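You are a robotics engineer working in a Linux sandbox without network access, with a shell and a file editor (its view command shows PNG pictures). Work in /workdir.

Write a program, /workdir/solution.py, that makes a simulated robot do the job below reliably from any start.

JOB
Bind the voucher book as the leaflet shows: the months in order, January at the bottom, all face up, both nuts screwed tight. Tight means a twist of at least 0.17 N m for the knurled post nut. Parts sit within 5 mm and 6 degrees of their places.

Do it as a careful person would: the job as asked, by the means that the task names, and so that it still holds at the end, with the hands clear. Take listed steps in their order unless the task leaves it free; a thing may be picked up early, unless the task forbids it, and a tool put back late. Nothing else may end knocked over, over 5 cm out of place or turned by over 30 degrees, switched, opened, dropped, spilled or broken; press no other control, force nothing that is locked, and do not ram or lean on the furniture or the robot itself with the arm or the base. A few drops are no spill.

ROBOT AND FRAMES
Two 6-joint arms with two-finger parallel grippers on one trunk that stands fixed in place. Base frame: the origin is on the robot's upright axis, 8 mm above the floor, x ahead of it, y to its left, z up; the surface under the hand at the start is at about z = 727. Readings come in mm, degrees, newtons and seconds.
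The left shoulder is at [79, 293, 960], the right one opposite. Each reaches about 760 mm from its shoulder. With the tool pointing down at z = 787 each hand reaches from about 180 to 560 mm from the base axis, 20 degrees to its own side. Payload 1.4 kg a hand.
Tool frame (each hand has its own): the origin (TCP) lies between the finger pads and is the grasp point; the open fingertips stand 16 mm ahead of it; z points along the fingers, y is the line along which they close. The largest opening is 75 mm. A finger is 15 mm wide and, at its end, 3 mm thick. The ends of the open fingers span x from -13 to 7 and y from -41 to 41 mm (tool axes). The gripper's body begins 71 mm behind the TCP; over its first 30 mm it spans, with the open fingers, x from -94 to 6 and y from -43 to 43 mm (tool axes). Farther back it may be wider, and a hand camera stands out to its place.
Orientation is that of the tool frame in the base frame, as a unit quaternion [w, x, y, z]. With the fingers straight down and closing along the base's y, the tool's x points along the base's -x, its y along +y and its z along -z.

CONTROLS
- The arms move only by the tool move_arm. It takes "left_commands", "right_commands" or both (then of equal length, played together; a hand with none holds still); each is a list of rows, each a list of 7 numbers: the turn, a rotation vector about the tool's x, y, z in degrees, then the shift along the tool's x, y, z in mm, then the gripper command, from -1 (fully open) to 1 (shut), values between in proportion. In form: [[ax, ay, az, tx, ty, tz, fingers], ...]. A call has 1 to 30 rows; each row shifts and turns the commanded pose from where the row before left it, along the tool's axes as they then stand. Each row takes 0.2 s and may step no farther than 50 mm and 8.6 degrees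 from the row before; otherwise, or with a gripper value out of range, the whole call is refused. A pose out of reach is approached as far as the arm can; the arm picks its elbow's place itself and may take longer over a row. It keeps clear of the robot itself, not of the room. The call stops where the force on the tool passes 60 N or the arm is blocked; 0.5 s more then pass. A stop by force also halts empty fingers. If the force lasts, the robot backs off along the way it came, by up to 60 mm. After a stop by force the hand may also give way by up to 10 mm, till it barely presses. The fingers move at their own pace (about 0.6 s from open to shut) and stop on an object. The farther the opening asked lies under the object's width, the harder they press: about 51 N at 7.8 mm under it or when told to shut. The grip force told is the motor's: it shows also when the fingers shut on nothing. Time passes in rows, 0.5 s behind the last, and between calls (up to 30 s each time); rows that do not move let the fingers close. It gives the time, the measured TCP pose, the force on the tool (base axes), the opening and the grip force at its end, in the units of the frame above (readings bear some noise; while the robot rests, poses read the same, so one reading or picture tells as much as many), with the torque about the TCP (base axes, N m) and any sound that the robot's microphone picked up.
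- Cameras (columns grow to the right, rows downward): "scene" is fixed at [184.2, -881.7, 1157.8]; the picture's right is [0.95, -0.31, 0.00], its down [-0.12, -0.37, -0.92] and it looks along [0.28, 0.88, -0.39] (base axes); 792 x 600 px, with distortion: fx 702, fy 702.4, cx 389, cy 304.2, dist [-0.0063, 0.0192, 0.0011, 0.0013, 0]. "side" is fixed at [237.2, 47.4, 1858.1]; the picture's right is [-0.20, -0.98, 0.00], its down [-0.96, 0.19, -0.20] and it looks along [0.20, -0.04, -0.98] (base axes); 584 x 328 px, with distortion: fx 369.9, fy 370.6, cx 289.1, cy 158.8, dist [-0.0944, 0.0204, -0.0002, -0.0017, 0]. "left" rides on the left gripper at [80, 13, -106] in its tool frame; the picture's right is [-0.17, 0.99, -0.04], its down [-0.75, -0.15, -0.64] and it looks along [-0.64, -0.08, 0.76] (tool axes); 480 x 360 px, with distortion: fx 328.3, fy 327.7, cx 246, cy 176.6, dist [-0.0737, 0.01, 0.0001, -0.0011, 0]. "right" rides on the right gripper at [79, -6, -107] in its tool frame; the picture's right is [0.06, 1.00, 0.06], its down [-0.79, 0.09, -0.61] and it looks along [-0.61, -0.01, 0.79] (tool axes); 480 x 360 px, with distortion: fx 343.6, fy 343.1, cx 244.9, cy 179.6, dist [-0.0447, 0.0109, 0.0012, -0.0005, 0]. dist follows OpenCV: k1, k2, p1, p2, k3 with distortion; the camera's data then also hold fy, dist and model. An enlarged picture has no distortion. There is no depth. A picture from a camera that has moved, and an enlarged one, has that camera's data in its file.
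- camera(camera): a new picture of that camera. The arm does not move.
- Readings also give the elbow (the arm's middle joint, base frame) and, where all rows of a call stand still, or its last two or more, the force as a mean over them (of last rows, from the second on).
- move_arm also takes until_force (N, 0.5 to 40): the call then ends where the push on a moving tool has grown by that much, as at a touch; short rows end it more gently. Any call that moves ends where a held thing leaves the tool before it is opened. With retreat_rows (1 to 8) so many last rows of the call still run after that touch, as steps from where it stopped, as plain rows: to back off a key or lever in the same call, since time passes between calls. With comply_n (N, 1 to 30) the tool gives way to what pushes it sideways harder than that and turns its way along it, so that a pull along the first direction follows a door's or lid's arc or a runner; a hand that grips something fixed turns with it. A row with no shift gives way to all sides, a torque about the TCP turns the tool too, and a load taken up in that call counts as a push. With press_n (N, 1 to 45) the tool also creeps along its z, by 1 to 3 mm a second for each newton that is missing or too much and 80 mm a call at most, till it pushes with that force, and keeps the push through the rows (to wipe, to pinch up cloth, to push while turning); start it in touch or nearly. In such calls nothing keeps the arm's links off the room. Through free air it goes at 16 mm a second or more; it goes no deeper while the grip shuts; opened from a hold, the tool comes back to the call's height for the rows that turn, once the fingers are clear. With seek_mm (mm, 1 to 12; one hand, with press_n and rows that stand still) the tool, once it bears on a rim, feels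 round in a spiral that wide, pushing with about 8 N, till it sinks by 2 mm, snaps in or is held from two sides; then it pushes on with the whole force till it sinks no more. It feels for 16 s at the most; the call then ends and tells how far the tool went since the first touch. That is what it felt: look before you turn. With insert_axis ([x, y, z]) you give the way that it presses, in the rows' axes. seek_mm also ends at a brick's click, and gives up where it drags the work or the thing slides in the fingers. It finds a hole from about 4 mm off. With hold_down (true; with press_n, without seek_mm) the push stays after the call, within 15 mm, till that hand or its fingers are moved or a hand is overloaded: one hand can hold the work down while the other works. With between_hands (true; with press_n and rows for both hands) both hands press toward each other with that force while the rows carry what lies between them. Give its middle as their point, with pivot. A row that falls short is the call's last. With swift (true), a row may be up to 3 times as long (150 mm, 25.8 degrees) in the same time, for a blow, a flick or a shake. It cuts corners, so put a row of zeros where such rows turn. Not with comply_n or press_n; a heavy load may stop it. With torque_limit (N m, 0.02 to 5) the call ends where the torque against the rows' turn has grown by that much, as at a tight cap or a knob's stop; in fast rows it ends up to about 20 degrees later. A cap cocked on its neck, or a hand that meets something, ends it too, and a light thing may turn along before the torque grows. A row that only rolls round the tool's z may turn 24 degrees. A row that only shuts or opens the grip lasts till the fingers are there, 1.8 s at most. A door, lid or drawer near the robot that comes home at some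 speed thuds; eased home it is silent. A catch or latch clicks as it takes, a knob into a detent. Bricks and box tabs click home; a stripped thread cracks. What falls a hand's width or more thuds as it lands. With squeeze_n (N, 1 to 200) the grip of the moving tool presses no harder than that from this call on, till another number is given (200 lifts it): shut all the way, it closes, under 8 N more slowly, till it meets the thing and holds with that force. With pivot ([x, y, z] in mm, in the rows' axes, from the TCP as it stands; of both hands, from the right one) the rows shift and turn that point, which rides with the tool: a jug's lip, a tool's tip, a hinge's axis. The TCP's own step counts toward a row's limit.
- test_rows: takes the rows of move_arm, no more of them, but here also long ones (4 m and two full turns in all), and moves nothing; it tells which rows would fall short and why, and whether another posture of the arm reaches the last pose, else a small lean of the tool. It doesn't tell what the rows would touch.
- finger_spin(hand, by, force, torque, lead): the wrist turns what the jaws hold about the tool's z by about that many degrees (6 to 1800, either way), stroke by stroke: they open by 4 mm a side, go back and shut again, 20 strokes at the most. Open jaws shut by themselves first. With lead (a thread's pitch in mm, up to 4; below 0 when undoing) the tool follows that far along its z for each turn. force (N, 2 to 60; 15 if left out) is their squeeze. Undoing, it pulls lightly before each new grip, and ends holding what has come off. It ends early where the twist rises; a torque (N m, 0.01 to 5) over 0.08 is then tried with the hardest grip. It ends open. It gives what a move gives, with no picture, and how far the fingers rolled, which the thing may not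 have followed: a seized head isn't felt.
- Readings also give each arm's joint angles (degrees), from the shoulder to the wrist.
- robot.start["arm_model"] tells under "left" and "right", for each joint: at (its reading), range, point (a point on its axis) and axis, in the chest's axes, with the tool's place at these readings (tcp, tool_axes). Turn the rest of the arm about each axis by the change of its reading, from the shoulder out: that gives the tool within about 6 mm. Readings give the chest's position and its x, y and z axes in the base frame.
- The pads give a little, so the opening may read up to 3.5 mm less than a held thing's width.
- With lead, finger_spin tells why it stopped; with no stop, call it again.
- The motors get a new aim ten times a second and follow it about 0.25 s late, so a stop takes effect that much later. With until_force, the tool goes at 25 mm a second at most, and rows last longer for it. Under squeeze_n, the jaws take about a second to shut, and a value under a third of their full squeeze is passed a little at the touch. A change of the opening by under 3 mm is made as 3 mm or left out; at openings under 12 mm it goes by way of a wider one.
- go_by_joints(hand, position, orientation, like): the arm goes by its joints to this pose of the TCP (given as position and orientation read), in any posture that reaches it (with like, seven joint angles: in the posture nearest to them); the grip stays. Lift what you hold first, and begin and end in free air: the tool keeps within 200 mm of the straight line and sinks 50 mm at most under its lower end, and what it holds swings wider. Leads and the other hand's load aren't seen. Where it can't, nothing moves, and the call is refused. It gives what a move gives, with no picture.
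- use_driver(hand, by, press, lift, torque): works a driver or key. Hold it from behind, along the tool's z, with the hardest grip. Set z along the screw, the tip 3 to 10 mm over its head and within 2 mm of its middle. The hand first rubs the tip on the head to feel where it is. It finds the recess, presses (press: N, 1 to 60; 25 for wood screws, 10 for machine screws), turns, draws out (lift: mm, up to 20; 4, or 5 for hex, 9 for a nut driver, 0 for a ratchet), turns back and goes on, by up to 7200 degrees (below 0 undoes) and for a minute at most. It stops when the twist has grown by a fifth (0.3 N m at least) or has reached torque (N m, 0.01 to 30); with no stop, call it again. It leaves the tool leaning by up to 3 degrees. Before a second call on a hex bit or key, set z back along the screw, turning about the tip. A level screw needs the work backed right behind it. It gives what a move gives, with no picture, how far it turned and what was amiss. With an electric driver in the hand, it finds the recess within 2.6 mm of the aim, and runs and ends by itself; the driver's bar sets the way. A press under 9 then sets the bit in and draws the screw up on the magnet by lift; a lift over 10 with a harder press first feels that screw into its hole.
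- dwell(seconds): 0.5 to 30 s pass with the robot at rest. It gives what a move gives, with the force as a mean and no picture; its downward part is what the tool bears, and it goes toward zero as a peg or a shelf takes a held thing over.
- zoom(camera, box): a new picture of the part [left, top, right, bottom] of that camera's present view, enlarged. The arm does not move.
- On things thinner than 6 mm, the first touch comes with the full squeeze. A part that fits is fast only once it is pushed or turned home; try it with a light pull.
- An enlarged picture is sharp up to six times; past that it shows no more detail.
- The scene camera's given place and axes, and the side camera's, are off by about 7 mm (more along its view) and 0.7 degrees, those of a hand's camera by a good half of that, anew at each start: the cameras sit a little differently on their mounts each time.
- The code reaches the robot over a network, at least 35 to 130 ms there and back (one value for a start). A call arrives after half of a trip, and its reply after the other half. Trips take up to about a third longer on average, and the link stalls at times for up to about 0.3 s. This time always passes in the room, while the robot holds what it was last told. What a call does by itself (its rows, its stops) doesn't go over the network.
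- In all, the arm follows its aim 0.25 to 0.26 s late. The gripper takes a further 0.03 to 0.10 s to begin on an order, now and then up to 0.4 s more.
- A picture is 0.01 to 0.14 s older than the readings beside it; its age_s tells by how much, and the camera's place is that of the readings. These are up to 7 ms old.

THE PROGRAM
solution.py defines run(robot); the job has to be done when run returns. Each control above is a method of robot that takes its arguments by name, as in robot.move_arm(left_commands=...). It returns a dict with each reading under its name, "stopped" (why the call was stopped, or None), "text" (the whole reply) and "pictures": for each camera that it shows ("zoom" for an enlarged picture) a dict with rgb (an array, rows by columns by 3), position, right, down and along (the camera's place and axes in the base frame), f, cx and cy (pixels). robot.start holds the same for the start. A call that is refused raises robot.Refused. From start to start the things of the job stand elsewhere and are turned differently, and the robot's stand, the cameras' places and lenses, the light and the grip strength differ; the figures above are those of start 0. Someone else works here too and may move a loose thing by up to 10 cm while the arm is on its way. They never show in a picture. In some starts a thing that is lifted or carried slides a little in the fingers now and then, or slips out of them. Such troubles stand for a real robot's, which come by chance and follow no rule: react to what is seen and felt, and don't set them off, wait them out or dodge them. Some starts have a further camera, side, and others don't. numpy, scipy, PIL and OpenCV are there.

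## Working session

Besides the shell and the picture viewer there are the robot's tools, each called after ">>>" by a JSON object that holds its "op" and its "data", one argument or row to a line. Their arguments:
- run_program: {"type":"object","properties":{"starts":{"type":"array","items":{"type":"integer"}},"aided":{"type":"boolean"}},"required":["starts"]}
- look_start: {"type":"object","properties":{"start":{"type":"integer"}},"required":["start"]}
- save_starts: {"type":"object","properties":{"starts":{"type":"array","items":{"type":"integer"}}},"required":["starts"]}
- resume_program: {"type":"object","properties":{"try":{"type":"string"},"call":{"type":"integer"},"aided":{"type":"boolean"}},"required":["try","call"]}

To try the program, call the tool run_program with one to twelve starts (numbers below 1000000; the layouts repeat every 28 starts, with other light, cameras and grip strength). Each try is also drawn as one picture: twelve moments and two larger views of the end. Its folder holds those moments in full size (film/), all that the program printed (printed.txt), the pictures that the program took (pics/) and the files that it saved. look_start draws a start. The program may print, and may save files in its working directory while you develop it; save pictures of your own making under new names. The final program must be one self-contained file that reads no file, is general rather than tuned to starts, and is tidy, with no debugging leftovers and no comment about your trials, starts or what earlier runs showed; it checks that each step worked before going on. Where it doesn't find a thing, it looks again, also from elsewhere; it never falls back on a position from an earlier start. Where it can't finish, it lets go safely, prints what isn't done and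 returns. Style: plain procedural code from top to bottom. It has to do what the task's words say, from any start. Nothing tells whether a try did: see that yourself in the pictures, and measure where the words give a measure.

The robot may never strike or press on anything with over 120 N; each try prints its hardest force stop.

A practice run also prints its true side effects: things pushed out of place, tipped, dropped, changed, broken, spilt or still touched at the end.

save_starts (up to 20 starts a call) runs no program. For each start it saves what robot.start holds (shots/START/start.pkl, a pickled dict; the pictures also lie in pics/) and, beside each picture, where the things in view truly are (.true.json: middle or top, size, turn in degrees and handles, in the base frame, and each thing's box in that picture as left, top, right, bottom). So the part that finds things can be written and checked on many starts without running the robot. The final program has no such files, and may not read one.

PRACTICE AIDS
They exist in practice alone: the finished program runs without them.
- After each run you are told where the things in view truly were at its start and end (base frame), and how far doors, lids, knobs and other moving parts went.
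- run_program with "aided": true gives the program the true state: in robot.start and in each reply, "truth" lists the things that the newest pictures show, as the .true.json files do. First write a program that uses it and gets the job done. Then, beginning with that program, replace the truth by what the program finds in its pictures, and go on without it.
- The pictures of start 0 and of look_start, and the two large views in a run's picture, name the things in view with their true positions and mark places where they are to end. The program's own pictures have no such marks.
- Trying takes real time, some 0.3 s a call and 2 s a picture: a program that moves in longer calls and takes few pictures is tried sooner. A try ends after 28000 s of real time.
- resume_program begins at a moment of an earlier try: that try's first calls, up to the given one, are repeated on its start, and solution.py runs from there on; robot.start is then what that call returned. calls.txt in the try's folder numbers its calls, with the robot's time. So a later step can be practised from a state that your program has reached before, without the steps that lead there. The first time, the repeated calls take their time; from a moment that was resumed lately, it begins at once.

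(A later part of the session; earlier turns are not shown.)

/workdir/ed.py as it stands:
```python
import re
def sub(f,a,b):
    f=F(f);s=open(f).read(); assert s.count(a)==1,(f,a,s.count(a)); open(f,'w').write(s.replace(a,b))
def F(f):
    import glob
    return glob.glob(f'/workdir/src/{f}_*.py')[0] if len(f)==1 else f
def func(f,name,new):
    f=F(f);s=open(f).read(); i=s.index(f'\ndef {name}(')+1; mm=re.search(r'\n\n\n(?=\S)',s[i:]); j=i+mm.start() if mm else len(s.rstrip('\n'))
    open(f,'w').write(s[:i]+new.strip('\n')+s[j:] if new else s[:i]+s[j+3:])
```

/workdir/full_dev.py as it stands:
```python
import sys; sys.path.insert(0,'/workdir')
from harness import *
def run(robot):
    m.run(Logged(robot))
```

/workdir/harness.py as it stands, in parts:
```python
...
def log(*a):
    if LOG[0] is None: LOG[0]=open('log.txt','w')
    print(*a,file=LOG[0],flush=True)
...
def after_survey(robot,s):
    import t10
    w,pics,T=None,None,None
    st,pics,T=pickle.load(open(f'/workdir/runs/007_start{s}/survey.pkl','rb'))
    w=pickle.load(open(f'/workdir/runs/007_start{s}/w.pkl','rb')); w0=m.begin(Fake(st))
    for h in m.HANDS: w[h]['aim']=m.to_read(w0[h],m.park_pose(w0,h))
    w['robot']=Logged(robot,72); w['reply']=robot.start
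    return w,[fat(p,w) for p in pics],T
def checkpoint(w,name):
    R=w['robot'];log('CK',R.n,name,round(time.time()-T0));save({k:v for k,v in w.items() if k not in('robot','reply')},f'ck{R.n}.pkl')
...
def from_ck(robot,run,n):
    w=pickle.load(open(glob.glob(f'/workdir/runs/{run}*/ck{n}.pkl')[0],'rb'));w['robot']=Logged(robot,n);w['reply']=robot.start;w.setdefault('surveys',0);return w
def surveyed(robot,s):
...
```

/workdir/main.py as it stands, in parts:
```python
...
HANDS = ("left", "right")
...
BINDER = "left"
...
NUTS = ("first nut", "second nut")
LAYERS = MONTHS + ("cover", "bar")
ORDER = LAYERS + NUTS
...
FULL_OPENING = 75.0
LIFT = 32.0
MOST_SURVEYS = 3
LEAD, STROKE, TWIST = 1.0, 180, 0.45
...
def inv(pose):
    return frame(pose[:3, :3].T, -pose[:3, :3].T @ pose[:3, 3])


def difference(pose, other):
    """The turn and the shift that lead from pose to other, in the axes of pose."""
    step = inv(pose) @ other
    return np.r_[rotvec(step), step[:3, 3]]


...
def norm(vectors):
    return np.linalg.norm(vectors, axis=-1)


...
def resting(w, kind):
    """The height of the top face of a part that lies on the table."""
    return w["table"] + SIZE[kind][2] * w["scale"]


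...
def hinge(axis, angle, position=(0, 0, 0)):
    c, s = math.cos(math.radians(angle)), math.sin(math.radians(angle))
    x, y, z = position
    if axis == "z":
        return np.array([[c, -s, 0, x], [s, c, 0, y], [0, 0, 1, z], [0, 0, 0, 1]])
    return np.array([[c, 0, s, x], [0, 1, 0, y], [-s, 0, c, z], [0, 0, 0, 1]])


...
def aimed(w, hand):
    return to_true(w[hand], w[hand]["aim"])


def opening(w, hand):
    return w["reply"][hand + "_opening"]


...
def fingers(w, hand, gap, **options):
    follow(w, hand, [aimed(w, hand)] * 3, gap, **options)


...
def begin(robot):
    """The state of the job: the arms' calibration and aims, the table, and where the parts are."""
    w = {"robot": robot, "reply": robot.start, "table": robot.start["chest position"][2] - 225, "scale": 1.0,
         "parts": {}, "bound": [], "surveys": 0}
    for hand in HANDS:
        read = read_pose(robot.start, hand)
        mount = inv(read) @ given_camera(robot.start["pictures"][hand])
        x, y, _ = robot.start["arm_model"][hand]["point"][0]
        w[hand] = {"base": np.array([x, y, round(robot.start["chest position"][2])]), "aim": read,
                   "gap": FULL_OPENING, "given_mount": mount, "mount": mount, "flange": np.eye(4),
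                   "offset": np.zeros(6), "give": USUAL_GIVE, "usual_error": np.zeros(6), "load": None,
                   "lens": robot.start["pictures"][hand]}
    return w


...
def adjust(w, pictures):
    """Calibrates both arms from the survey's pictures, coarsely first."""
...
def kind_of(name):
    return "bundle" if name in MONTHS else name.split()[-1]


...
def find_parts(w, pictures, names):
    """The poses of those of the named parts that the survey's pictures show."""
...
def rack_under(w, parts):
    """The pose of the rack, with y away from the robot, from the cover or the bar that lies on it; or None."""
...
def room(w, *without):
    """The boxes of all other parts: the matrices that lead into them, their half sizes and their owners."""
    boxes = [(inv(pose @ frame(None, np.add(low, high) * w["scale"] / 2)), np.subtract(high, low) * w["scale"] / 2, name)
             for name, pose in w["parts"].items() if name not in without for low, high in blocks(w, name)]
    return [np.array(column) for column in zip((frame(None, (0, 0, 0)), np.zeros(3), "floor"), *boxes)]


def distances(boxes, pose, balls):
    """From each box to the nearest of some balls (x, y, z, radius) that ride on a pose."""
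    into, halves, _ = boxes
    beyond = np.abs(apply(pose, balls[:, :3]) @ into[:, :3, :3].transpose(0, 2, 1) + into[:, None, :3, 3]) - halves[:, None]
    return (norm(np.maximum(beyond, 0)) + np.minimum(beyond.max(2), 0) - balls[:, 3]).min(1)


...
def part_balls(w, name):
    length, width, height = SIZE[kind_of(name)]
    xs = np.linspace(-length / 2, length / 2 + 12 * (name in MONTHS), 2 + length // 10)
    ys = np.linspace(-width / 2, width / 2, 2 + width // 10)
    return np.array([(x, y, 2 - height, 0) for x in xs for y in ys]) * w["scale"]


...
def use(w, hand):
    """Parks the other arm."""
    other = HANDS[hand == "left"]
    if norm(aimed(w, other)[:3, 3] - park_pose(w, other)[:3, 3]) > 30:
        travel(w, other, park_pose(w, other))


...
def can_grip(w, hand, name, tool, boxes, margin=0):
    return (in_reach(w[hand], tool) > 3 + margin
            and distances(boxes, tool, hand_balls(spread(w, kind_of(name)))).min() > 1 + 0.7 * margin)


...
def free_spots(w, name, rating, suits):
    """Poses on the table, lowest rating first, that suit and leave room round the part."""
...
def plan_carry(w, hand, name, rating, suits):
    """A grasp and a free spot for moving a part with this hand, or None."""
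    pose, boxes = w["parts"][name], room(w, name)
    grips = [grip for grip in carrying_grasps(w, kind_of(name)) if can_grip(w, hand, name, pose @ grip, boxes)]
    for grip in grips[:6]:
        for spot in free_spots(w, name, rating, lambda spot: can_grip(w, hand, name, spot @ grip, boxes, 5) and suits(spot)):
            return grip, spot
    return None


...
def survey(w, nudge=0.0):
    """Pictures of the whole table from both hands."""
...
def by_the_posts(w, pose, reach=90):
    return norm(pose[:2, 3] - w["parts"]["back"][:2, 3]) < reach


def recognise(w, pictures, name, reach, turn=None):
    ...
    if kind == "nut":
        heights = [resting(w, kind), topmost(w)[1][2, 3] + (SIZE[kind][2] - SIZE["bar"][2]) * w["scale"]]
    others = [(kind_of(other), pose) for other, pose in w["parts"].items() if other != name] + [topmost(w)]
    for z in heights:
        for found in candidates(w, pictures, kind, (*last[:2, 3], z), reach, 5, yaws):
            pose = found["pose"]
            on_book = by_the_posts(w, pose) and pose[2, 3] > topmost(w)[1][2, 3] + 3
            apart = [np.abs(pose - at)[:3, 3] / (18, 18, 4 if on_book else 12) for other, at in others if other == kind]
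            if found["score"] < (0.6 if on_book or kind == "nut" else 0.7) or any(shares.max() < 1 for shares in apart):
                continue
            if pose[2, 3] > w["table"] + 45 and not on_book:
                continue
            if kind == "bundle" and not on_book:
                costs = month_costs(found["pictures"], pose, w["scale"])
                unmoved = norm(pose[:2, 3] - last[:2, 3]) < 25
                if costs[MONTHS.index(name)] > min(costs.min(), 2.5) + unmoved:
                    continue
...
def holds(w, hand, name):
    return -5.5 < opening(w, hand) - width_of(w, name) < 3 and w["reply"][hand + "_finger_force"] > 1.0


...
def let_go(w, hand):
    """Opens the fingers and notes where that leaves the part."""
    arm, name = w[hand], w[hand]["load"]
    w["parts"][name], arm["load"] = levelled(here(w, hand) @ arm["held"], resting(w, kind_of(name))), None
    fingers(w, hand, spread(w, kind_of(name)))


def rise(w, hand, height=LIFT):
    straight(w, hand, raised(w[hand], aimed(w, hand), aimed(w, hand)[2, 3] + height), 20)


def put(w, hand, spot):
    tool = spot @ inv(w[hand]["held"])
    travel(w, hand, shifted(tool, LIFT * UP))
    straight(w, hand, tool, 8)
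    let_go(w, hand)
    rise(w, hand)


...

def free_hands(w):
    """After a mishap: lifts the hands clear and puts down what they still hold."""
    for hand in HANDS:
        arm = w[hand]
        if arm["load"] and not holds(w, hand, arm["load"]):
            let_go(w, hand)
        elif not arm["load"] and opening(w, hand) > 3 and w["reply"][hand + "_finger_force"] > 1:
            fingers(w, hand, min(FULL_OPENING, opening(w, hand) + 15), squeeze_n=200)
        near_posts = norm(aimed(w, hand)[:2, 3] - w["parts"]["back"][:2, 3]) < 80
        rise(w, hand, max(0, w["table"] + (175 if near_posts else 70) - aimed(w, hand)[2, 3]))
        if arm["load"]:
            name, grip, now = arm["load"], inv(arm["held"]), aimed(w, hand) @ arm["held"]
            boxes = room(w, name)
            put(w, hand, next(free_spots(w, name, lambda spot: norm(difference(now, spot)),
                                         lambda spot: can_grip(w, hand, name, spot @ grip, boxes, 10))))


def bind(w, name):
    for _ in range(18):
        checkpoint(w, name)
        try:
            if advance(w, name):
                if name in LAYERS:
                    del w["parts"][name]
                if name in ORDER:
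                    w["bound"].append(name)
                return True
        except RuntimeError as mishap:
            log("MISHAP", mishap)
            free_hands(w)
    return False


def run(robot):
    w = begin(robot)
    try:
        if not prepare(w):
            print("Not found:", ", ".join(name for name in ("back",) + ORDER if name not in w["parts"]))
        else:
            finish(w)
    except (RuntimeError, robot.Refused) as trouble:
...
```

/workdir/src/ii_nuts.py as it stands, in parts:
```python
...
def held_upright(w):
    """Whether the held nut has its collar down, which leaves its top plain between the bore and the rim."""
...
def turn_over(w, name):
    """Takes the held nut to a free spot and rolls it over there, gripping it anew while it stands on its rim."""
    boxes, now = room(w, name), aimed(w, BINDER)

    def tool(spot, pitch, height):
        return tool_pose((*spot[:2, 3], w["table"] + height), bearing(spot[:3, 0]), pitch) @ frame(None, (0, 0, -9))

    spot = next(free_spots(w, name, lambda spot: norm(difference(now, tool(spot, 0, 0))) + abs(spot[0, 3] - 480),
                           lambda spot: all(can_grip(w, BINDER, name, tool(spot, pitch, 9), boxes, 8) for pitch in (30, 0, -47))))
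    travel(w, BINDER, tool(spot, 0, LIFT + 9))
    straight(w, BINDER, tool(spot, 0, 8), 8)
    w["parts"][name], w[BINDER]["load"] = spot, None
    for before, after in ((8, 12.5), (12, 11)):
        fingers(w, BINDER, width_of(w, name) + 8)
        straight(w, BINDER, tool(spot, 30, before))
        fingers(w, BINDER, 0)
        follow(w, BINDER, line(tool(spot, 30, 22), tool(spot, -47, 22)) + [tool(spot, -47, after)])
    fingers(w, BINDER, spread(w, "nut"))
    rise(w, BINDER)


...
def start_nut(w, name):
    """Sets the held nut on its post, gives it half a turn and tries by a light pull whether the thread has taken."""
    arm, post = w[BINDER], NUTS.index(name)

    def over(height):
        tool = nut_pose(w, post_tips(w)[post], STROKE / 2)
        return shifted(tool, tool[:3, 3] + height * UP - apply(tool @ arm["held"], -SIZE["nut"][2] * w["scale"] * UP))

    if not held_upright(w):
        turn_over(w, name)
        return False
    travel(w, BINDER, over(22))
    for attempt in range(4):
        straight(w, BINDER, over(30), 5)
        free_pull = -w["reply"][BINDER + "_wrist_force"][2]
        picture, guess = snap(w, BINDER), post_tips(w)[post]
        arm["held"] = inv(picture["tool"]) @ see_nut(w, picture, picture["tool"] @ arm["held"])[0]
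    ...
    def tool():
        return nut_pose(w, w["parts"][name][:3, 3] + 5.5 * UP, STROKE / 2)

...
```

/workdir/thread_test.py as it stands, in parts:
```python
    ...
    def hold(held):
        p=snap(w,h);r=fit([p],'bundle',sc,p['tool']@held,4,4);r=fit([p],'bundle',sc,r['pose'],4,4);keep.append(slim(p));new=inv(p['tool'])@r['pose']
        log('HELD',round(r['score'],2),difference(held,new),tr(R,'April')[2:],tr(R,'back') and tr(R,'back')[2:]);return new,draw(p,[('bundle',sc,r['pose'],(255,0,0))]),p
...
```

```bash
cd /workdir && python - <<'E'
import sys; sys.path.insert(0,'/workdir')
from ed import *
N='/workdir/src/ii_nuts.py'
func('g','free_spots','''
def free_spot(w, name, rating, suits):
    """The pose on the table with the lowest rating that suits and leaves room round the part, or None."""
    boxes, balls, z = room(w, name), part_balls(w, name), resting(w, kind_of(name))
    spots = [hinge("z", yaw, (x, y, z)) for y in range(-360, 390, 30) for x in range(280 + abs(y) // 5, 600, 25)
             for yaw in range(-180, 180, 15)]
    return next((spot for spot in sorted(spots, key=rating) if suits(spot) and distances(boxes, spot, balls).min() > 14), None)
''')
sub('g','''        for spot in free_spots(w, name, rating, lambda spot: can_grip(w, hand, name, spot @ grip, boxes, 5) and suits(spot)):
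            return grip, spot''','''        spot = free_spot(w, name, rating, lambda spot: can_grip(w, hand, name, spot @ grip, boxes, 5) and suits(spot))
        if spot is not None:
            return grip, spot''')
sub(N,'''    spot = next(free_spots(w, name, lambda spot: norm(difference(now, tool(spot, 0, 0))) + abs(spot[0, 3] - 480),
                           lambda spot: all(can_grip(w, BINDER, name, tool(spot, pitch, 9), boxes, 8) for pitch in (30, 0, -47))))
''','''    w["turns"] += 1
    spot = free_spot(w, name, lambda spot: norm(difference(now, tool(spot, 0, 0))) + abs(spot[0, 3] - 480),
                     lambda spot: all(can_grip(w, BINDER, name, tool(spot, pitch, 9), boxes, 8) for pitch in (30, 0, -47)))
    if spot is None:
        raise RuntimeError("there is no room to turn the nut over")
''')
sub(N,'''    if not held_upright(w):''','''    if w["turns"] < MOST_TURNS and not held_upright(w):''')
sub('a','MOST_SURVEYS = 3','MOST_SURVEYS, MOST_TURNS, MOST_STEPS = 3, 6, 18')
sub('d','"surveys": 0}','"surveys": 0, "turns": 0}')
sub('h','''found["score"] < (0.6 if on_book or kind == "nut" else 0.7)''','''found["score"] < (0.55 if kind == "nut" else 0.6 if on_book else 0.7)''')
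s=open(F('j')).read()
s=s[:s.index('def free_hands')]+'''def free_hands(w):
    """Lifts the hands clear and puts down what they still hold."""
    for hand in HANDS:
        arm = w[hand]
        if arm["load"] and not holds(w, hand, arm["load"]):
            let_go(w, hand)
        elif not arm["load"] and opening(w, hand) > 3 and w["reply"][hand + "_finger_force"] > 1:
            fingers(w, hand, min(FULL_OPENING, opening(w, hand) + 15), squeeze_n=200)
        height = 175 if "back" not in w["parts"] or by_the_posts(w, aimed(w, hand), 80) else 70
        rise(w, hand, max(0, w["table"] + height - aimed(w, hand)[2, 3]))
        if arm["load"]:
            name, grip, now, boxes = arm["load"], inv(arm["held"]), aimed(w, hand) @ arm["held"], room(w, arm["load"])
            spot = free_spot(w, name, lambda spot: norm(difference(now, spot)),
                             lambda spot: can_grip(w, hand, name, spot @ grip, boxes, 10))
            put(w, hand, w["parts"][name] if spot is None else spot)
    return True


def attempt(w, action, *arguments):
    """Tells whether an action succeeded, or gives None if it ended in a mishap."""
    try:
        return bool(action(w, *arguments))
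    except (RuntimeError, w["robot"].Refused) as mishap:
        log("MISHAP", mishap)
        w["mishap"] = str(mishap)
        return None


def insist(w, times, action, *arguments):
    """Repeats an action till it succeeds, and frees the hands after each mishap."""
    for _ in range(times):
        checkpoint(w, arguments)
        outcome = attempt(w, action, *arguments)
        if outcome:
            return True
        if outcome is None and not any(attempt(w, free_hands) for _ in range(4)):
            break
    return False


def withdraw(w):
    free_hands(w)
    for hand in HANDS:
        use(w, hand)
    return True


def bind(w):
    """Builds the book from the back up; gives what is left to do."""
    if not w["bound"] and not insist(w, MOST_STEPS, advance, "back"):
        return "the back isn't within reach, so nothing is bound"
    for name in ORDER[len(w["bound"]):]:
        if not insist(w, MOST_STEPS, advance, name):
            return "not bound are " + ", ".join(ORDER[len(w["bound"]):])
        if name in LAYERS:
            del w["parts"][name]
        w["bound"].append(name)
    # The second nut presses the bundles together, which takes the load off the first.
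    return None if insist(w, 3, screw_down, NUTS[0]) else "the first nut may be loose"


def run(robot):
    w = begin(robot)
    if insist(w, 2, prepare, []):
        undone = bind(w)
    else:
        undone = "nothing is bound; not found are " + ", ".join(name for name in ("back",) + ORDER if name not in w["parts"])
    if not insist(w, 2, withdraw):
        print("The hands couldn't be withdrawn.")
    print(f"Not done: {undone}. Last mishap: {w['mishap']}." if undone else "The book is bound and both nuts are tight.")
'''
open(F('j'),'w').write(s)
func('j','prepare','''
def prepare(w, pictures):
    """Adds a survey to the pictures, calibrates the arms and finds the parts; tells whether all were found."""
    names = ("back",) + ORDER
    pictures += survey(w, 25 if pictures else 0)
    if adjust(w, pictures):
        w["parts"] = find_parts(w, pictures, names)
        rack = rack_under(w, w["parts"])
        if rack is not None:
            w["parts"]["rack"] = rack
    return all(name in w["parts"] for name in names)
''')
sub('d','"turns": 0}','"turns": 0, "mishap": "none"}')
E
sed -i "s/w.setdefault('surveys',0);/w.setdefault('surveys',0);w.setdefault('turns',0);w.setdefault('mishap','');/" harness.py
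sed -i 's/if not names: return m.finish(w)/if not names: log("END",m.bind(w)); return m.withdraw(w)/; s/if not m.bind(w,n): break/if not m.insist(w,18,m.advance,n): break\n        if n in m.LAYERS: del w["parts"][n]\n        if n in m.ORDER: w["bound"].append(n)/' R
grep -n "free_spots\|attempt" src/*.py sim.py | grep -v "^src/j" ; cat R; python dev.py; cp full_dev.py solution.py; python -m pyflakes main.py | grep -v "'log'"; df -h /workdir | tail -1; du -sh runs
```

```text
src/i_act.py:178:    for attempt in range(4):
src/i_act.py:179:        if attempt == 0:
src/i_act.py:189:        feel_down(w, seat(w, kind, 2) @ inv(arm["held"]), 7, 1.2 + 0.5 * attempt)
src/ii_nuts.py:72:    for attempt in range(4):
src/ii_nuts.py:86:        feel_down(w, over(3), 6 + attempt, 1.2 + 0.5 * attempt)
#!/bin/bash
# ./R run call [parts...]: driver that resumes from a checkpoint
run=$1; n=$2; shift; shift
cat > /workdir/solution.py <<F
import sys; sys.path.insert(0,'/workdir')
from harness import *
def run(robot):
    w=from_ck(robot,'$run',$n);names=[x.replace('_',' ') for x in "$*".split()]
    if not names: log("END",m.bind(w)); return m.withdraw(w)
    for n in names:
        if not m.insist(w,18,m.advance,n): break
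        if n in m.LAYERS: del w["parts"][n]
        if n in m.ORDER: w["bound"].append(n)
    checkpoint(w,'end')
F
/dev/vda        252G  3.5G   78G   5% /
2.1G	runs
python3.13: No module named pyflakes
```

```bash
cd /workdir && sed -i 's/for attempt in range(4)/for retry in range(4)/; s/if attempt == 0/if retry == 0/; s/0.5 \* attempt/0.5 * retry/; s/6 + attempt/6 + retry/' src/i_act.py src/ii_nuts.py && python - <<'E'
import sys; sys.path.insert(0,'/workdir')
from ed import *
sub('j','insist(w, 3, screw_down, NUTS[0])','insist(w, 5, tighten, NUTS[0])')
E
python dev.py; grep -n "attempt" src/*.py; free -m
```

```text
src/j_run.py:67:def attempt(w, action, *arguments):
src/j_run.py:81:        outcome = attempt(w, action, *arguments)
src/j_run.py:84:        if outcome is None and not any(attempt(w, free_hands) for _ in range(4)):
               total        used        free      shared  buff/cache   available
Mem:            3984         351        3461          13         399        3633
Swap:              0           0           0
```

>>> {"op": "run_program", "data": {
  "starts": [0,1,2,3]
}}

```text
start 0: the program ran to its end; ended at 2072 s after 1200 calls; force stops 0; side effects: none; picture: runs/042_start0/film.png
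truly, at the start (base frame, mm): voucher book back middle [532.0, 39.0, 789.0], turned -81.0 degrees; january receipt bundle middle [549.0, -152.0, 731.0], turned -89.0 degrees; february receipt bundle middle [784.0, 309.0, 731.0], turned -117.0 degrees; march receipt bundle middle [374.0, -357.0, 731.0], turned -118.0 degrees; april receipt bundle middle [525.0, 247.0, 731.0], turned -89.0 degrees; may receipt bundle middle [635.0, -344.0, 731.0], turned -99.0 degrees; june receipt bundle middle [460.0, 419.0, 731.0], turned -87.0 degrees; july receipt bundle middle [333.0, -126.0, 731.0], turned -65.0 degrees; august receipt bundle middle [661.0, 198.0, 731.0], turned -92.0 degrees; september receipt bundle middle [392.0, 225.0, 731.0], turned -82.0 degrees; october receipt bundle middle [515.0, -381.0, 731.0], turned -122.0 degrees; november receipt bundle middle [652.0, 400.0, 731.0], turned -86.0 degrees; december receipt bundle middle [656.0, -147.0, 731.0], turned -88.0 degrees; voucher book cover middle [644.0, 3.0, 741.0], turned 98.0 degrees; clamp bar middle [711.0, 19.0, 743.0], turned -85.0 degrees; knurled post nut middle [400.0, 37.0, 734.0], turned -120.0 degrees
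truly, at the end (base frame, mm): voucher book back middle [315.0, 42.0, 789.0], turned -133.0 degrees; january receipt bundle middle [316.0, 43.0, 738.0], turned -132.0 degrees; february receipt bundle middle [318.0, 43.0, 746.0], turned -132.0 degrees; march receipt bundle middle [317.0, 40.0, 754.0], turned -133.0 degrees; april receipt bundle middle [316.0, 44.0, 762.0], turned -133.0 degrees; may receipt bundle middle [318.0, 43.0, 770.0], turned -133.0 degrees; june receipt bundle middle [318.0, 41.0, 778.0], turned -133.0 degrees; july receipt bundle middle [316.0, 44.0, 786.0], turned -133.0 degrees; august receipt bundle middle [255.0, 59.0, 735.0], turned -131.0 degrees; september receipt bundle middle [318.0, 41.0, 794.0], turned -133.0 degrees; october receipt bundle middle [317.0, 43.0, 802.0], turned -133.0 degrees; november receipt bundle middle [318.0, 43.0, 810.0], turned -133.0 degrees; december receipt bundle middle [318.0, 41.0, 818.0], turned -133.0 degrees; voucher book cover middle [317.0, 44.0, 824.0], turned -133.0 degrees; clamp bar middle [329.0, 32.0, 830.0], turned -133.0 degrees; knurled post nut middle [358.0, 61.0, 849.0], turned -44.0 degrees
The book is bound and both nuts are tight.

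start 1: the program ran to its end; ended at 1171 s after 790 calls; force stops 0; side effects: none; picture: runs/042_start1/film.png
truly, at the start (base frame, mm): voucher book back middle [502.0, 35.0, 793.0], turned -94.0 degrees; january receipt bundle middle [533.0, -154.0, 738.0], turned -98.0 degrees; february receipt bundle middle [728.0, 327.0, 738.0], turned -80.0 degrees; march receipt bundle middle [355.0, -328.0, 738.0], turned -104.0 degrees; april receipt bundle middle [506.0, 204.0, 738.0], turned -95.0 degrees; may receipt bundle middle [681.0, -341.0, 738.0], turned -92.0 degrees; june receipt bundle middle [391.0, 409.0, 738.0], turned -82.0 degrees; july receipt bundle middle [364.0, -155.0, 738.0], turned -120.0 degrees; august receipt bundle middle [635.0, 264.0, 738.0], turned -88.0 degrees; september receipt bundle middle [387.0, 150.0, 738.0], turned -71.0 degrees; october receipt bundle middle [537.0, -350.0, 738.0], turned -118.0 degrees; november receipt bundle middle [572.0, 439.0, 738.0], turned -96.0 degrees; december receipt bundle middle [632.0, -151.0, 738.0], turned -73.0 degrees; voucher book cover middle [602.0, 45.0, 747.0], turned -97.0 degrees; clamp bar middle [663.0, 38.0, 749.0], turned -99.0 degrees; knurled post nut middle [426.0, 35.0, 741.0], turned -114.0 degrees
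truly, at the end (base frame, mm): voucher book back middle [330.0, 14.0, 800.0], turned -106.0 degrees; january receipt bundle middle [469.0, -36.0, 738.0], turned -120.0 degrees; february receipt bundle middle [728.0, 327.0, 738.0], turned -80.0 degrees; march receipt bundle middle [355.0, -328.0, 738.0], turned -104.0 degrees; april receipt bundle middle [506.0, 204.0, 738.0], turned -95.0 degrees; may receipt bundle middle [681.0, -341.0, 738.0], turned -92.0 degrees; june receipt bundle middle [391.0, 409.0, 738.0], turned -82.0 degrees; july receipt bundle middle [364.0, -155.0, 738.0], turned -120.0 degrees; august receipt bundle middle [635.0, 264.0, 738.0], turned -88.0 degrees; september receipt bundle middle [387.0, 150.0, 738.0], turned -71.0 degrees; october receipt bundle middle [537.0, -350.0, 738.0], turned -118.0 degrees; november receipt bundle middle [572.0, 439.0, 738.0], turned -96.0 degrees; december receipt bundle middle [632.0, -151.0, 738.0], turned -73.0 degrees; voucher book cover middle [602.0, 45.0, 747.0], turned -97.0 degrees; clamp bar middle [663.0, 38.0, 749.0], turned -99.0 degrees; knurled post nut middle [369.0, 12.0, 742.0], turned -116.0 degrees
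Not done: not bound are January, February, March, April, May, June, July, August, September, October, November, December, cover, bar, first nut, second nut. Last mishap: stopped in row 3 (left hand): the held thing left the tool; the commanded pose is now the measured one.

start 2: the program ran to its end; ended at 773 s after 269 calls; force stops 0; side effects: none; picture: runs/042_start2/film.png
truly, at the start (base frame, mm): voucher book back middle [509.0, 62.0, 805.0], turned -91.0 degrees; january receipt bundle middle [538.0, -152.0, 747.0], turned -91.0 degrees; february receipt bundle middle [673.0, 382.0, 747.0], turned -90.0 degrees; march receipt bundle middle [413.0, -368.0, 747.0], turned -120.0 degrees; april receipt bundle middle [549.0, 230.0, 747.0], turned -97.0 degrees; may receipt bundle middle [660.0, -347.0, 747.0], turned -127.0 degrees; june receipt bundle middle [397.0, 393.0, 747.0], turned -103.0 degrees; july receipt bundle middle [360.0, -107.0, 747.0], turned -100.0 degrees; august receipt bundle middle [656.0, 219.0, 747.0], turned -86.0 degrees; september receipt bundle middle [397.0, 217.0, 747.0], turned -104.0 degrees; october receipt bundle middle [528.0, -321.0, 747.0], turned -94.0 degrees; november receipt bundle middle [547.0, 421.0, 747.0], turned -61.0 degrees; december receipt bundle middle [642.0, -164.0, 747.0], turned -109.0 degrees; voucher book cover middle [618.0, 17.0, 756.0], turned -116.0 degrees; clamp bar middle [683.0, 1.0, 758.0], turned -100.0 degrees; knurled post nut middle [418.0, 30.0, 750.0], turned -75.0 degrees
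truly, at the end (base frame, mm): voucher book back middle [511.0, 56.0, 805.0], turned -93.0 degrees; january receipt bundle middle [538.0, -152.0, 747.0], turned -91.0 degrees; february receipt bundle middle [673.0, 382.0, 747.0], turned -90.0 degrees; march receipt bundle middle [413.0, -368.0, 747.0], turned -120.0 degrees; april receipt bundle middle [549.0, 230.0, 747.0], turned -97.0 degrees; may receipt bundle middle [660.0, -347.0, 747.0], turned -127.0 degrees; june receipt bundle middle [397.0, 393.0, 747.0], turned -103.0 degrees; july receipt bundle middle [360.0, -107.0, 747.0], turned -100.0 degrees; august receipt bundle middle [656.0, 219.0, 747.0], turned -86.0 degrees; september receipt bundle middle [397.0, 217.0, 747.0], turned -104.0 degrees; october receipt bundle middle [528.0, -321.0, 747.0], turned -94.0 degrees; november receipt bundle middle [547.0, 421.0, 747.0], turned -61.0 degrees; december receipt bundle middle [642.0, -164.0, 747.0], turned -109.0 degrees; voucher book cover middle [618.0, 17.0, 756.0], turned -116.0 degrees; clamp bar middle [683.0, 1.0, 758.0], turned -100.0 degrees; knurled post nut middle [418.0, 30.0, 750.0], turned -75.0 degrees
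Not done: the back isn't within reach, so nothing is bound. Last mishap: back wasn't where it had been.

start 3: the program ran to its end; ended at 1859 s after 1153 calls; force stops 0; side effects: none; picture: runs/042_start3/film.png
truly, at the start (base frame, mm): voucher book back middle [466.0, 157.0, 789.0], turned -87.0 degrees; january receipt bundle middle [553.0, -8.0, 732.0], turned -65.0 degrees; february receipt bundle middle [525.0, 536.0, 732.0], turned -76.0 degrees; march receipt bundle middle [428.0, -203.0, 732.0], turned -92.0 degrees; april receipt bundle middle [395.0, 336.0, 732.0], turned -78.0 degrees; may receipt bundle middle [739.0, -163.0, 732.0], turned -62.0 degrees; june receipt bundle middle [288.0, 509.0, 732.0], turned -62.0 degrees; july receipt bundle middle [406.0, 1.0, 732.0], turned -75.0 degrees; august receipt bundle middle [534.0, 357.0, 732.0], turned -90.0 degrees; september receipt bundle middle [259.0, 232.0, 732.0], turned -63.0 degrees; october receipt bundle middle [573.0, -225.0, 732.0], turned -108.0 degrees; november receipt bundle middle [386.0, 540.0, 732.0], turned -82.0 degrees; december receipt bundle middle [655.0, 20.0, 732.0], turned -88.0 degrees; voucher book cover middle [564.0, 188.0, 742.0], turned 78.0 degrees; clamp bar middle [623.0, 171.0, 744.0], turned -102.0 degrees; knurled post nut middle [399.0, 149.0, 735.0], turned -66.0 degrees
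truly, at the end (base frame, mm): voucher book back middle [298.0, -23.0, 789.0], turned -141.0 degrees; january receipt bundle middle [295.0, -20.0, 739.0], turned -141.0 degrees; february receipt bundle middle [298.0, -20.0, 747.0], turned -141.0 degrees; march receipt bundle middle [298.0, -20.0, 755.0], turned -141.0 degrees; april receipt bundle middle [294.0, -21.0, 763.0], turned -141.0 degrees; may receipt bundle middle [297.0, -20.0, 770.0], turned -141.0 degrees; june receipt bundle middle [298.0, -21.0, 778.0], turned -141.0 degrees; july receipt bundle middle [295.0, -21.0, 786.0], turned -141.0 degrees; august receipt bundle middle [297.0, -19.0, 794.0], turned -141.0 degrees; september receipt bundle middle [298.0, -21.0, 801.0], turned -141.0 degrees; october receipt bundle middle [294.0, -20.0, 809.0], turned -141.0 degrees; november receipt bundle middle [298.0, -20.0, 817.0], turned -141.0 degrees; december receipt bundle middle [298.0, -21.0, 825.0], turned -141.0 degrees; voucher book cover middle [299.0, -21.0, 831.0], turned -141.0 degrees; clamp bar middle [310.0, -35.0, 836.0], turned -141.0 degrees; knurled post nut middle [281.0, -59.0, 847.0], turned 66.0 degrees
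The book is bound and both nuts are tight.
```

```bash
cd /workdir; ./S '042_start2' | head -70
```

```text
CK 0 ([],) 0
CK 72 ('back',) 387
SEEN back 0.73 [0.17 2.47 179.9 -50.75 -0.67 -1.21]
SEEN back 0.74 [0.08 -0.05 -0.04 -30.16 -0.15 -1.32]
STEP back carry left
GRIP back left 0.0 41.3 [-0.83 -0.32 -1.56] -0.5
MISHAP the fingers missed back
CK 85 ('back',) 421
SEEN back 0.97 [-0.19 -0.09 0.01 -20.68 0.19 0.07]
SEEN second nut 0.68 [0. -0. -0. -0.55 -0.92 -2.45]
STEP back carry left
GRIP back left 0.0 40.7 [-0.82 0.67 -0.25] -0.5
MISHAP the fingers missed back
CK 93 ('back',) 435
SEEN back 0.73 [0.12 0.25 1.07 -16.19 28.07 56.15]
SEEN back 0.95 [0.6 -0.61 0.39 17.73 -25.43 -54.3 ]
SEEN back 0.95 [4.14 0.37 -0.16 1.64 2.34 6.76]
SEEN first nut 0.8 [-0. -0. 0. -0.92 0.6 -1.76]
STEP back carry left
GRIP back left 0.0 41.3 [-0.06 -0.32 -0.83] -0.5
MISHAP the fingers missed back
CK 107 ('back',) 464
SEEN back 0.76 [-29.03 0.46 -0.02 -1.49 0.4 6.47]
SEEN second nut 0.96 [0. -0. -0. 0.14 1.35 -1.77]
STEP back carry left
GRIP back left 0.0 40.6 [-0.57 0.19 -1.47] -0.5
MISHAP the fingers missed back
CK 115 ('back',) 476
SEEN back 0.85 [24.49 -0.57 -0.49 -4.14 2.34 -13.27]
SEEN second nut 0.78 [0. 0. 0. 1.31 -3.09 2.35]
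STEP back carry left
GRIP back left 0.0 40.5 [-0.22 0.37 -0.43] -0.5
MISHAP the fingers missed back
CK 124 ('back',) 490
SEEN back 0.71 [-0.06 0.47 -3.08 -20.39 29.53 66.12]
SEEN back 0.97 [0.04 -0.7 0.27 20.34 -31.93 -66.13]
SEEN back 0.62 [-0.13 0.75 -0.22 -19.1 -0.74 69.48]
MISHAP back wasn't where it had been
CK 134 ('back',) 512
SEEN back 0.97 [0.74 -0.26 -0.09 19.86 0.5 -70.03]
SEEN back 0.67 [-0.64 0.36 0.05 -19.7 0.32 67.89]
SEEN back 0.98 [0.66 -0.41 -0.13 19.37 0.57 -67.56]
MISHAP back wasn't where it had been
CK 145 ('back',) 535
SEEN back 0.71 [-0.22 3.26 0.06 -19.1 0.5 71.49]
SEEN back 0.97 [0.15 -3.26 0.04 23.79 -0.23 -70.09]
SEEN back 0.65 [-0.76 0.56 0.03 -19.07 0.33 69.56]
MISHAP back wasn't where it had been
CK 156 ('back',) 560
SEEN back 0.97 [0.81 -0.55 -0.13 18.81 0.81 -69.3 ]
SEEN back 0.67 [-0.92 -0.04 0.05 -20.3 -0.27 70.47]
SEEN back 0.97 [0.89 0.07 -0.23 18.88 1.83 -70.58]
MISHAP back wasn't where it had been
CK 167 ('back',) 586
SEEN back 0.65 [-0.84 0.46 0.35 -17.42 -0.66 68.85]
SEEN back 0.97 [0.9 -0.54 -0.3 18.17 1.69 -68.54]
SEEN back 0.63 [-0.73 0.23 0.06 -19.04 -0.11 66.89]
MISHAP back wasn't where it had been
CK 178 ('back',) 613
SEEN back 0.96 [0.76 -0.22 0.08 20.6 0.06 -66.88]
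SEEN back 0.66 [-0.69 0.64 0.16 -18.1 -0.12 67.77]
SEEN back 0.98 [0.64 -0.56 -0.15 18.97 0.96 -67.53]
MISHAP back wasn't where it had been
CK 189 ('back',) 638
SEEN back 0.66 [-0.79 0.19 0.11 -19.2 -0.2 68.45]
SEEN back 0.98 [0.75 -0.23 -0.05 20.03 0.77 -68.54]
SEEN back 0.63 [-0.82 -0.11 0.08 -18.96 0.75 70.2 ]
MISHAP back wasn't where it had been
CK 200 ('back',) 665
SEEN back 0.97 [0.86 0.19 -0.31 16.86 1.19 -70.1 ]
```

```bash
cd /workdir && ./S '042_start1' | grep -v -E "^(HELD|OVER|DOWN|DEEP)" | head -130
```

```text
CK 0 ([],) 0
CK 72 ('back',) 376
SEEN back 0.69 [-1.96 -0.33 0.03 -65.51 -1.26 61.51]
SEEN back 0.82 [1.7 2.91 0.32 50.04 -15.52 21.17]
SEEN back 0.96 [-1.37 -2.36 -0.46 19.91 14.83 -80.46]
MISHAP back wasn't where it had been
CK 82 ('back',) 411
SEEN back 0.61 [0.11 1.21 0.46 -5.76 -2.87 43.31]
SEEN back 0.96 [-0.3 -0.93 -0.3 6.16 2.03 -42.94]
SEEN back 0.64 [-6.5 1.47 0.32 2.23 -12.12 45.36]
MISHAP back wasn't where it had been
CK 90 ('back',) 421
SEEN back 0.97 [6.63 -1.64 -0.39 -0.74 17.52 -44.67]
SEEN back 0.61 [-0.27 -0.88 0.15 -8.83 -0.81 43.26]
SEEN back 0.98 [0.2 0.98 0.07 6.83 1.65 -42.55]
MISHAP back wasn't where it had been
CK 98 ('back',) 430
SEEN back 0.67 [8.63 -6.83 -1.14 1.04 -7.13 28.76]
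SEEN first nut 0.95 [-0. 0. -0. -2.54 1.12 -0.15]
STEP back carry left
GRIP back left 0.0 39.7 [-1.16 0.65 -0.57] -0.5
MISHAP the book isn't to be seen
CK 147 ('back',) 490
 #148 t=249.9 move_arm l n=30 p=[200.5, 50.3, 825.6] F=[-1.0, 1.1, 0.1] M=[-0.05, 0.01, 0.01] gap=74.9 grip=0.1 {'left hand out of reach, approached as far as the arm can
 #149 t=250.7 move_arm l n=6 p=[200.5, 50.2, 825.6] F=[-0.1, 1.8, 1.4] M=[0.04, 0.02, 0.03] gap=74.9 grip=0.0 {'left hand out of reach, approached as far as the arm can':
SEEN back 0.99 [2.83 0.27 10.86 -36.37 198.66 -1.14]
SEEN back 0.6 [-2.99 -0.7 -0.12 -4.01 -5.08 17.44]
STEP back carry left
GRIP back left 5.1 52.5 [0.41 -0.55 -1.01] -0.5
BOOK [15.4 1.84 -0.14 9. 13.02 9.31]
CK 193 ('January',) 569
SEEN January 0.99 [-0.6 0.5 0.08 -1.09 -0.27 1. ]
SEEN December 0.99 [-0.85 -0.29 -0.23 -2.37 -0.38 1.54]
STEP January carry right
GRIP January right 55.7 4.3 [-0.17 -0.18 -1.06] 0.0
CK 207 ('January',) 590
SEEN January 0.98 [-0.14 -0.04 0.2 1.22 1.3 0.36]
STEP January bind left
GRIP January left 55.7 21.8 [-2.15 -0.96 -0.43] 0.42
TIPS [-7.36 6.08 -2.56 -8. ] [0.01 0.08] 93.5
BOOK [3.42 -0.06 -0.66 -5.82 -0.87 -10.41]
CK 236 ('January',) 636
SEEN January 0.99 [-0.19 0.1 -0.42 2.22 0.11 -0.84]
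STEP January bind left
GRIP January left 55.7 6.0 [-0.76 -2.05 0.55] 0.42
TIPS [-4. 5.92 0.32 7.68] [0.02 0.28] 77.1
BOOK [14.59 2.16 0.08 5.84 -0.07 9.94]
CK 262 ('January',) 675
SEEN January 0.98 [-0.14 0.14 -0.13 1.02 0.63 -1.15]
STEP January bind left
GRIP January left 55.7 3.8 [-0.23 -0.3 0.8 ] 0.42
TIPS [1.76 0.16 -2.4 8. ] [0.01 0.1 ] 73.4
BOOK [1.91 -0.22 -0.34 -5.65 0.36 -10.15]
CK 314 ('January',) 750
SEEN January 0.99 [-0.14 -0.01 -0.13 0.11 0.43 -0.99]
STEP January bind left
GRIP January left 55.7 5.4 [-0.77 -0.04 0.58] 0.42
TIPS [2.24 5.6 -1.12 4.8 ] [0.02 0.29] 81.8
BOOK [0.01 -0.08 -0.04 0.44 0.03 -0.46]
CK 342 ('January',) 793
SEEN January 0.99 [-0.11 0.1 -0.15 0.49 0.29 -0.89]
STEP January bind left
 #351 t=575.2 move_arm l n=3 {'squeeze_n': 5} p=[474.7, -27.4, 758.5] F=[0.01, 1.15, 2.28] M=[0.0, 0.0, 0.0] gap=52.8 grip=5.6 stopped in row 3 (left hand): the held thin
MISHAP stopped in row 3 (left hand): the held thing left the tool; the commanded pose is now the measured one
CK 354 ('January',) 804
SEEN January 0.97 [-0.03 -0.04 -0.06 1.47 1.28 -0.09]
STEP January bind left
GRIP January left 55.7 5.8 [-1.51 0.19 1.35] 0.42
TIPS [-5.6 3.68 -0.64 4.64] [0.02 0.27] 77.8
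BOOK [-0.01 -0.06 0.03 -0.5 0.12 0.16]
CK 396 ('January',) 862
SEEN January 0.98 [-0.15 -0.01 -0.32 1.38 0.71 0.06]
STEP January bind left
GRIP January left 55.7 5.6 [-0.48 -0.63 -0.06] 0.42
TIPS [5.6 8. 1.12 7.52] [0.02 0.29] 81.9
BOOK [14.64 1.99 0.1 5.67 -0.25 10.7 ]
CK 435 ('January',) 916
SEEN January 0.98 [-0.1 0.1 -0.15 1.64 0.99 -0.5 ]
STEP January bind left
GRIP January left 55.7 5.2 [-0.31 -0.68 0.97] 0.42
TIPS [-7.68 5.92 -1.76 8. ] [0.01 0.08] 76.5
BOOK [1.8 -0.09 -0.36 -5.67 0.22 -10.71]
CK 488 ('January',) 986
SEEN January 0.99 [-0.08 0.09 -0.27 2.73 0.11 -1.12]
STEP January bind left
GRIP January left 55.7 5.4 [-0.75 -0.77 1.03] 0.42
TIPS [4. 7.68 0.48 7.2 ] [0.01 0.3 ] 81.5
BOOK [14.42 2.19 0.09 5.48 -0.02 10.68]
CK 515 ('January',) 1020
SEEN January 0.99 [-0.03 0.12 -0.07 2.48 0.42 -1.29]
STEP January bind left
GRIP January left 55.7 5.8 [-1.31 -0.68 1.67] 0.42
TIPS [1.92 -0.64 -2.24 7.36] [0.01 0.1 ] 73.2
MISHAP the book isn't to be seen
CK 577 ('January',) 1101
SEEN January 0.99 [-0.11 0.08 -0.08 0.45 0.7 -0.87]
STEP January bind left
 #585 t=894.5 move_arm l n=3 {'squeeze_n': 5} p=[472.0, -26.4, 758.2] F=[-1.35, 1.43, 2.76] M=[0.0, 0.01, 0.01] gap=52.8 grip=6.6 stopped in row 3 (left hand): the held t
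MISHAP stopped in row 3 (left hand): the held thing left the tool; the commanded pose is now the measured one
CK 588 ('January',) 1111
SEEN January 0.99 [0.16 0.13 0.15 0.42 -0.36 0.74]
STEP January bind left
GRIP January left 55.7 4.1 [-1.03 0.44 0.4 ] 0.42
TIPS [5.12 3.2 -4.48 8. ] [0.01 0.12] 78.5
BOOK [3.36 -0.21 -0.37 -5.38 -0.22 -9.65]
CK 617 ('January',) 1146
SEEN January 0.97 [-0.15 0.02 -0.15 1.26 0.5 -1.05]
STEP January bind left
GRIP January left 55.7 11.2 [-0.02 -0.06 1.01] 0.42
TIPS [-4.8 5.76 0.32 7.84] [0.02 0.27] 76.6
BOOK [0.04 0.02 0.04 -0.04 0.33 -1.32]
CK 671 ('January',) 1214
SEEN January 0.99 [-0.21 0.06 -0.3 1.43 0.47 -0.96]
STEP January bind left
GRIP January left 55.7 5.8 [0.51 -0.54 0.88] 0.42
TIPS [-5.12 5.6 -0.48 7.68] [0.02 0.27] 76.7
BOOK [0.02 -0.05 0.07 -1.23 0.89 -0.5 ]
CK 699 ('January',) 1252
SEEN January 0.98 [-0.16 0.07 -0.19 2.26 -0.05 -1.08]
STEP January bind left
GRIP January left 55.7 4.2 [0.23 -0.38 0.76] 0.42
TIPS [-5.76 5.44 -0.8 6.4 ] [0.02 0.29] 77.8
BOOK [0. -0.08 0.01 0.39 -0.32 -0.05]
CK 727 ('January',) 1289
SEEN January 0.99 [-0.14 0.07 -0.28 1.5 0.97 -0.94]
STEP January bind left
GRIP January left 55.7 5.5 [-0.15 0.36 0.75] 0.42
TIPS [1.44 7.84 -0.8 6.08] [0.02 0.29] 82.4
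BOOK [-0. 0.02 -0.05 0.75 -0.6 -0.06]
CK 757 ('January',) 1329
```

```bash
cd /workdir && ./S '042_start0' | sed -n "/CK.*July/,/CK.*October/p"
```

```text
CK 493 ('July',) 1033
SEEN July 1.0 [-0.41 0.23 -0.22 -1.33 0.64 -1.1 ]
STEP July carry right
GRIP July right 55.9 5.1 [-0.73 0.15 0.21] 0.0
CK 508 ('July',) 1054
SEEN July 0.99 [-0.14 -0.28 0.08 4.9 -0.36 1.81]
STEP July bind left
GRIP July left 56.2 4.9 [-0.14 -1.36 0.37] 0.42
HELD 0.98 [-0.43 0.51 -0.41 0.64 -0.06 -0.14]
HELD 0.98 [0.58 0.2 -0.01 0.04 -0.02 -0.11]
TIPS [-0.64 0. -0.48 -0.96] [0.73 0.81] 80.7
OVER [0.3 -0.04 3.67 0.65 -0.24 3.99]
HELD 0.99 [0.04 0.15 0.03 0.05 -0.01 0.05]
DOWN [-1.19 -0.45 -4.14 -1.58 -0.22 -3.93]
HELD 0.98 [-0.48 1.52 0.13 0.19 0.04 0.09]
DEEP [-0.42 -0.49 -11.84 -0.56 -0.38 -13.74]
SEEN July 0.92 [0.1 -0.09 -0.53 0.28 -0.77 -3.13]
HEIGHTS [-3.17 -3.05]
CK 536 ('August',) 1122
SEEN August 0.99 [0.41 0.14 -0. -1.11 0.48 -1.9 ]
STEP August push left
CK 549 ('August',) 1137
SEEN August 1.0 [0.24 0.31 -5.87 -3.62 5.1 -2.29]
STEP August bind left
GRIP August left 56.5 5.3 [1.13 -1.86 3.59] 0.42
HELD 0.88 [0.3 3.38 2.49 2.6 0.8 -3.41]
HELD 0.95 [-0.1 0.43 0.1 0.17 0.02 -0.03]
TIPS [-1.6 -0.8 -1.76 0.16] [0.48 0.83] 79.3
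OVER [-0.37 -0.43 4.09 -0.36 -0.43 3.97]
HELD 0.99 [0.33 -0.16 -0.1 -0.15 -0.03 -0.01]
DOWN [0.15 -0.56 -2.61 0.22 -0.6 -2.5 ]
HELD 0.91 [2.59 4.83 -0.57 0.09 -0.06 -1.32]
DEEP [0.17 -0.74 -10.23 -0.1 -0.26 -16.79]
 #573 t=1039.0 move_arm l n=8 p=[312.6, 58.1, 825.3] F=[-3.2, 0.6, -0.1] M=[0.02, -0.04, 0.02] gap=54.1 grip=4.2 stopped in row 7 (left hand): the held thing left the too
MISHAP stopped in row 7 (left hand): the held thing left the tool; the commanded pose is now the measured one
 #574 t=1040.4 move_arm l n=4 p=[311.9, 58.8, 900.1] F=[0.3, 0.7, -1.5] M=[0.05, -0.07, 0.01] gap=53.5 grip=0.1 stopped in row 4 (left hand): the held thing left the tool
MISHAP stopped in row 4 (left hand): the held thing left the tool; the commanded pose is now the measured one
CK 577 ('August',) 1211
SEEN August 0.69 [-0.35 0.62 -0.78 2.52 1.9 73.8 ]
SEEN August 0.67 [-0.04 -0.25 0.27 -2.55 0.17 -3.57]
SEEN first nut 0.85 [0. 0. -0. -0.83 0.33 -3.68]
HEIGHTS [2.61 2.1 ]
CK 581 ('September',) 1216
SEEN September 0.99 [-0.22 0.49 0.24 0.87 -0.21 -0.34]
STEP September bind left
GRIP September left 56.2 5.4 [0.65 -0.56 0.28] 0.42
HELD 0.88 [-0.17 0.83 -0.65 1.13 -0.1 -0.44]
HELD 0.9 [-0.11 -0.04 0.04 0.03 0.01 0.09]
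TIPS [6.56 -0.8 5.28 0. ] [0.74 0.65] 80.0
OVER [0.36 0.15 2.32 0.33 0.17 2.26]
HELD 0.99 [0.27 0.5 0.02 0.03 0.02 -0.29]
DOWN [0.1 -0.13 -5.34 -0.2 0.06 -6.08]
HELD 0.75 [-0.12 0.05 0.08 0.11 -0.01 0.05]
DEEP [0.17 0.41 -14.29 -0.02 0.53 -14.98]
SEEN September 0.73 [-3.05 3.13 0.43 5.15 -2.65 6.75]
HEIGHTS [8. 3.62]
CK 607 ('September',) 1270
SEEN September 0.71 [3.35 -1.96 -0.37 -8.76 -0.61 -0.37]
SEEN first nut 0.87 [0. 0. 0. -0.72 -1.76 0.14]
HEIGHTS [7.82 6.19]
CK 613 ('September',) 1276
SEEN September 0.64 [-0.14 -1.28 -0.17 -1.32 1.11 4.54]
HEIGHTS [4.46 4.61]
CK 619 ('September',) 1284
SEEN September 0.64 [-0.07 0.13 -0.15 40.04 0.49 3.33]
SEEN September 0.83 [-0.13 -0.07 0.23 -37.44 1.06 -6.79]
SEEN September 0.65 [0.12 1.02 0.46 36.62 -1.28 4.5 ]
MISHAP September wasn't where it had been
CK 629 ('September',) 1305
SEEN September 0.62 [-0.09 -1.29 -0.93 -37.52 0.44 0.94]
SEEN September 0.67 [0.06 0.57 0.4 -1.89 -0.54 -2.21]
SEEN first nut 0.85 [0. 0. 0. 0.24 1.9 0. ]
HEIGHTS [0.67 0.31]
CK 633 ('October',) 1308
```

```bash
cd /workdir && ./P '042_start2' 73-134 5 320; ./L '042_start2' | sed -n '/CK 72/,/CK 85/p'
```

```text
CK 72 ('back',) 387
 #73 t=120.8 r n=14 p=[281.0, -411.0, 971.8] F=[2.8, -1.3, 1.0]  gap=75.1 grip=0.1 
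 #74 t=127.6 l n=30 p=[468.2, 82.5, 899.0] F=[-1.6, 1.8, 1.4]  gap=75.1 grip=0.0 
 #75 t=129.2 l n=5 p=[466.1, 84.1, 809.1] F=[1.3, 0.4, 1.8]  gap=75.1 grip=0.0 
SEEN back 0.73 [ 0.17 2.47 179.9 -50.75 -0.67 -1.21]
 #77 t=138.3 l n=30 p=[436.6, 130.8, 921.1] F=[-2.3, 0.9, 0.2]  gap=75.1 grip=0.0 
 #78 t=143.8 l n=25 p=[504.5, 143.4, 871.1] F=[0.2, -0.2, 1.6]  gap=75.1 grip=0.1 
SEEN back 0.74 [ 0.08 -0.05 -0.04 -30.16 -0.15 -1.32]
STEP back carry left
 #80 t=151.7 l n=28 p=[488.5, 46.6, 861.8] F=[0.1, -0.7, 0.9]  gap=36.0 grip=0.1 
 #81 t=152.5 l n=1 p=[490.4, 47.2, 842.9] F=[-1.5, 0.8, 0.6]  gap=36.0 grip=0.1 
 #82 t=153.6 l n=3 p=[491.3, 45.5, 829.2] F=[1.6, -1.0, 1.5]  gap=36.0 grip=0.1 
 #83 t=155.0 l n=3 {'squeeze_n': 200} p=[490.2, 45.8, 827.4] F=[1.77, -0.88, 0.19]  gap=0.0 grip=41.3 
GRIP back left 0.0 41.3 [-0.83 -0.32 -1.56] -0.5
MISHAP the fingers missed back
 #84 t=156.5 l n=5 p=[492.1, 44.0, 915.7] F=[-1.2, 1.7, -1.3]  gap=0.0 grip=40.3 
 #85 t=157.3 r n=1 p=[281.0, -410.9, 971.8] F=[1.45, -0.67, 0.35]  gap=75.1 grip=0.1 
CK 85 ('back',) 421
```

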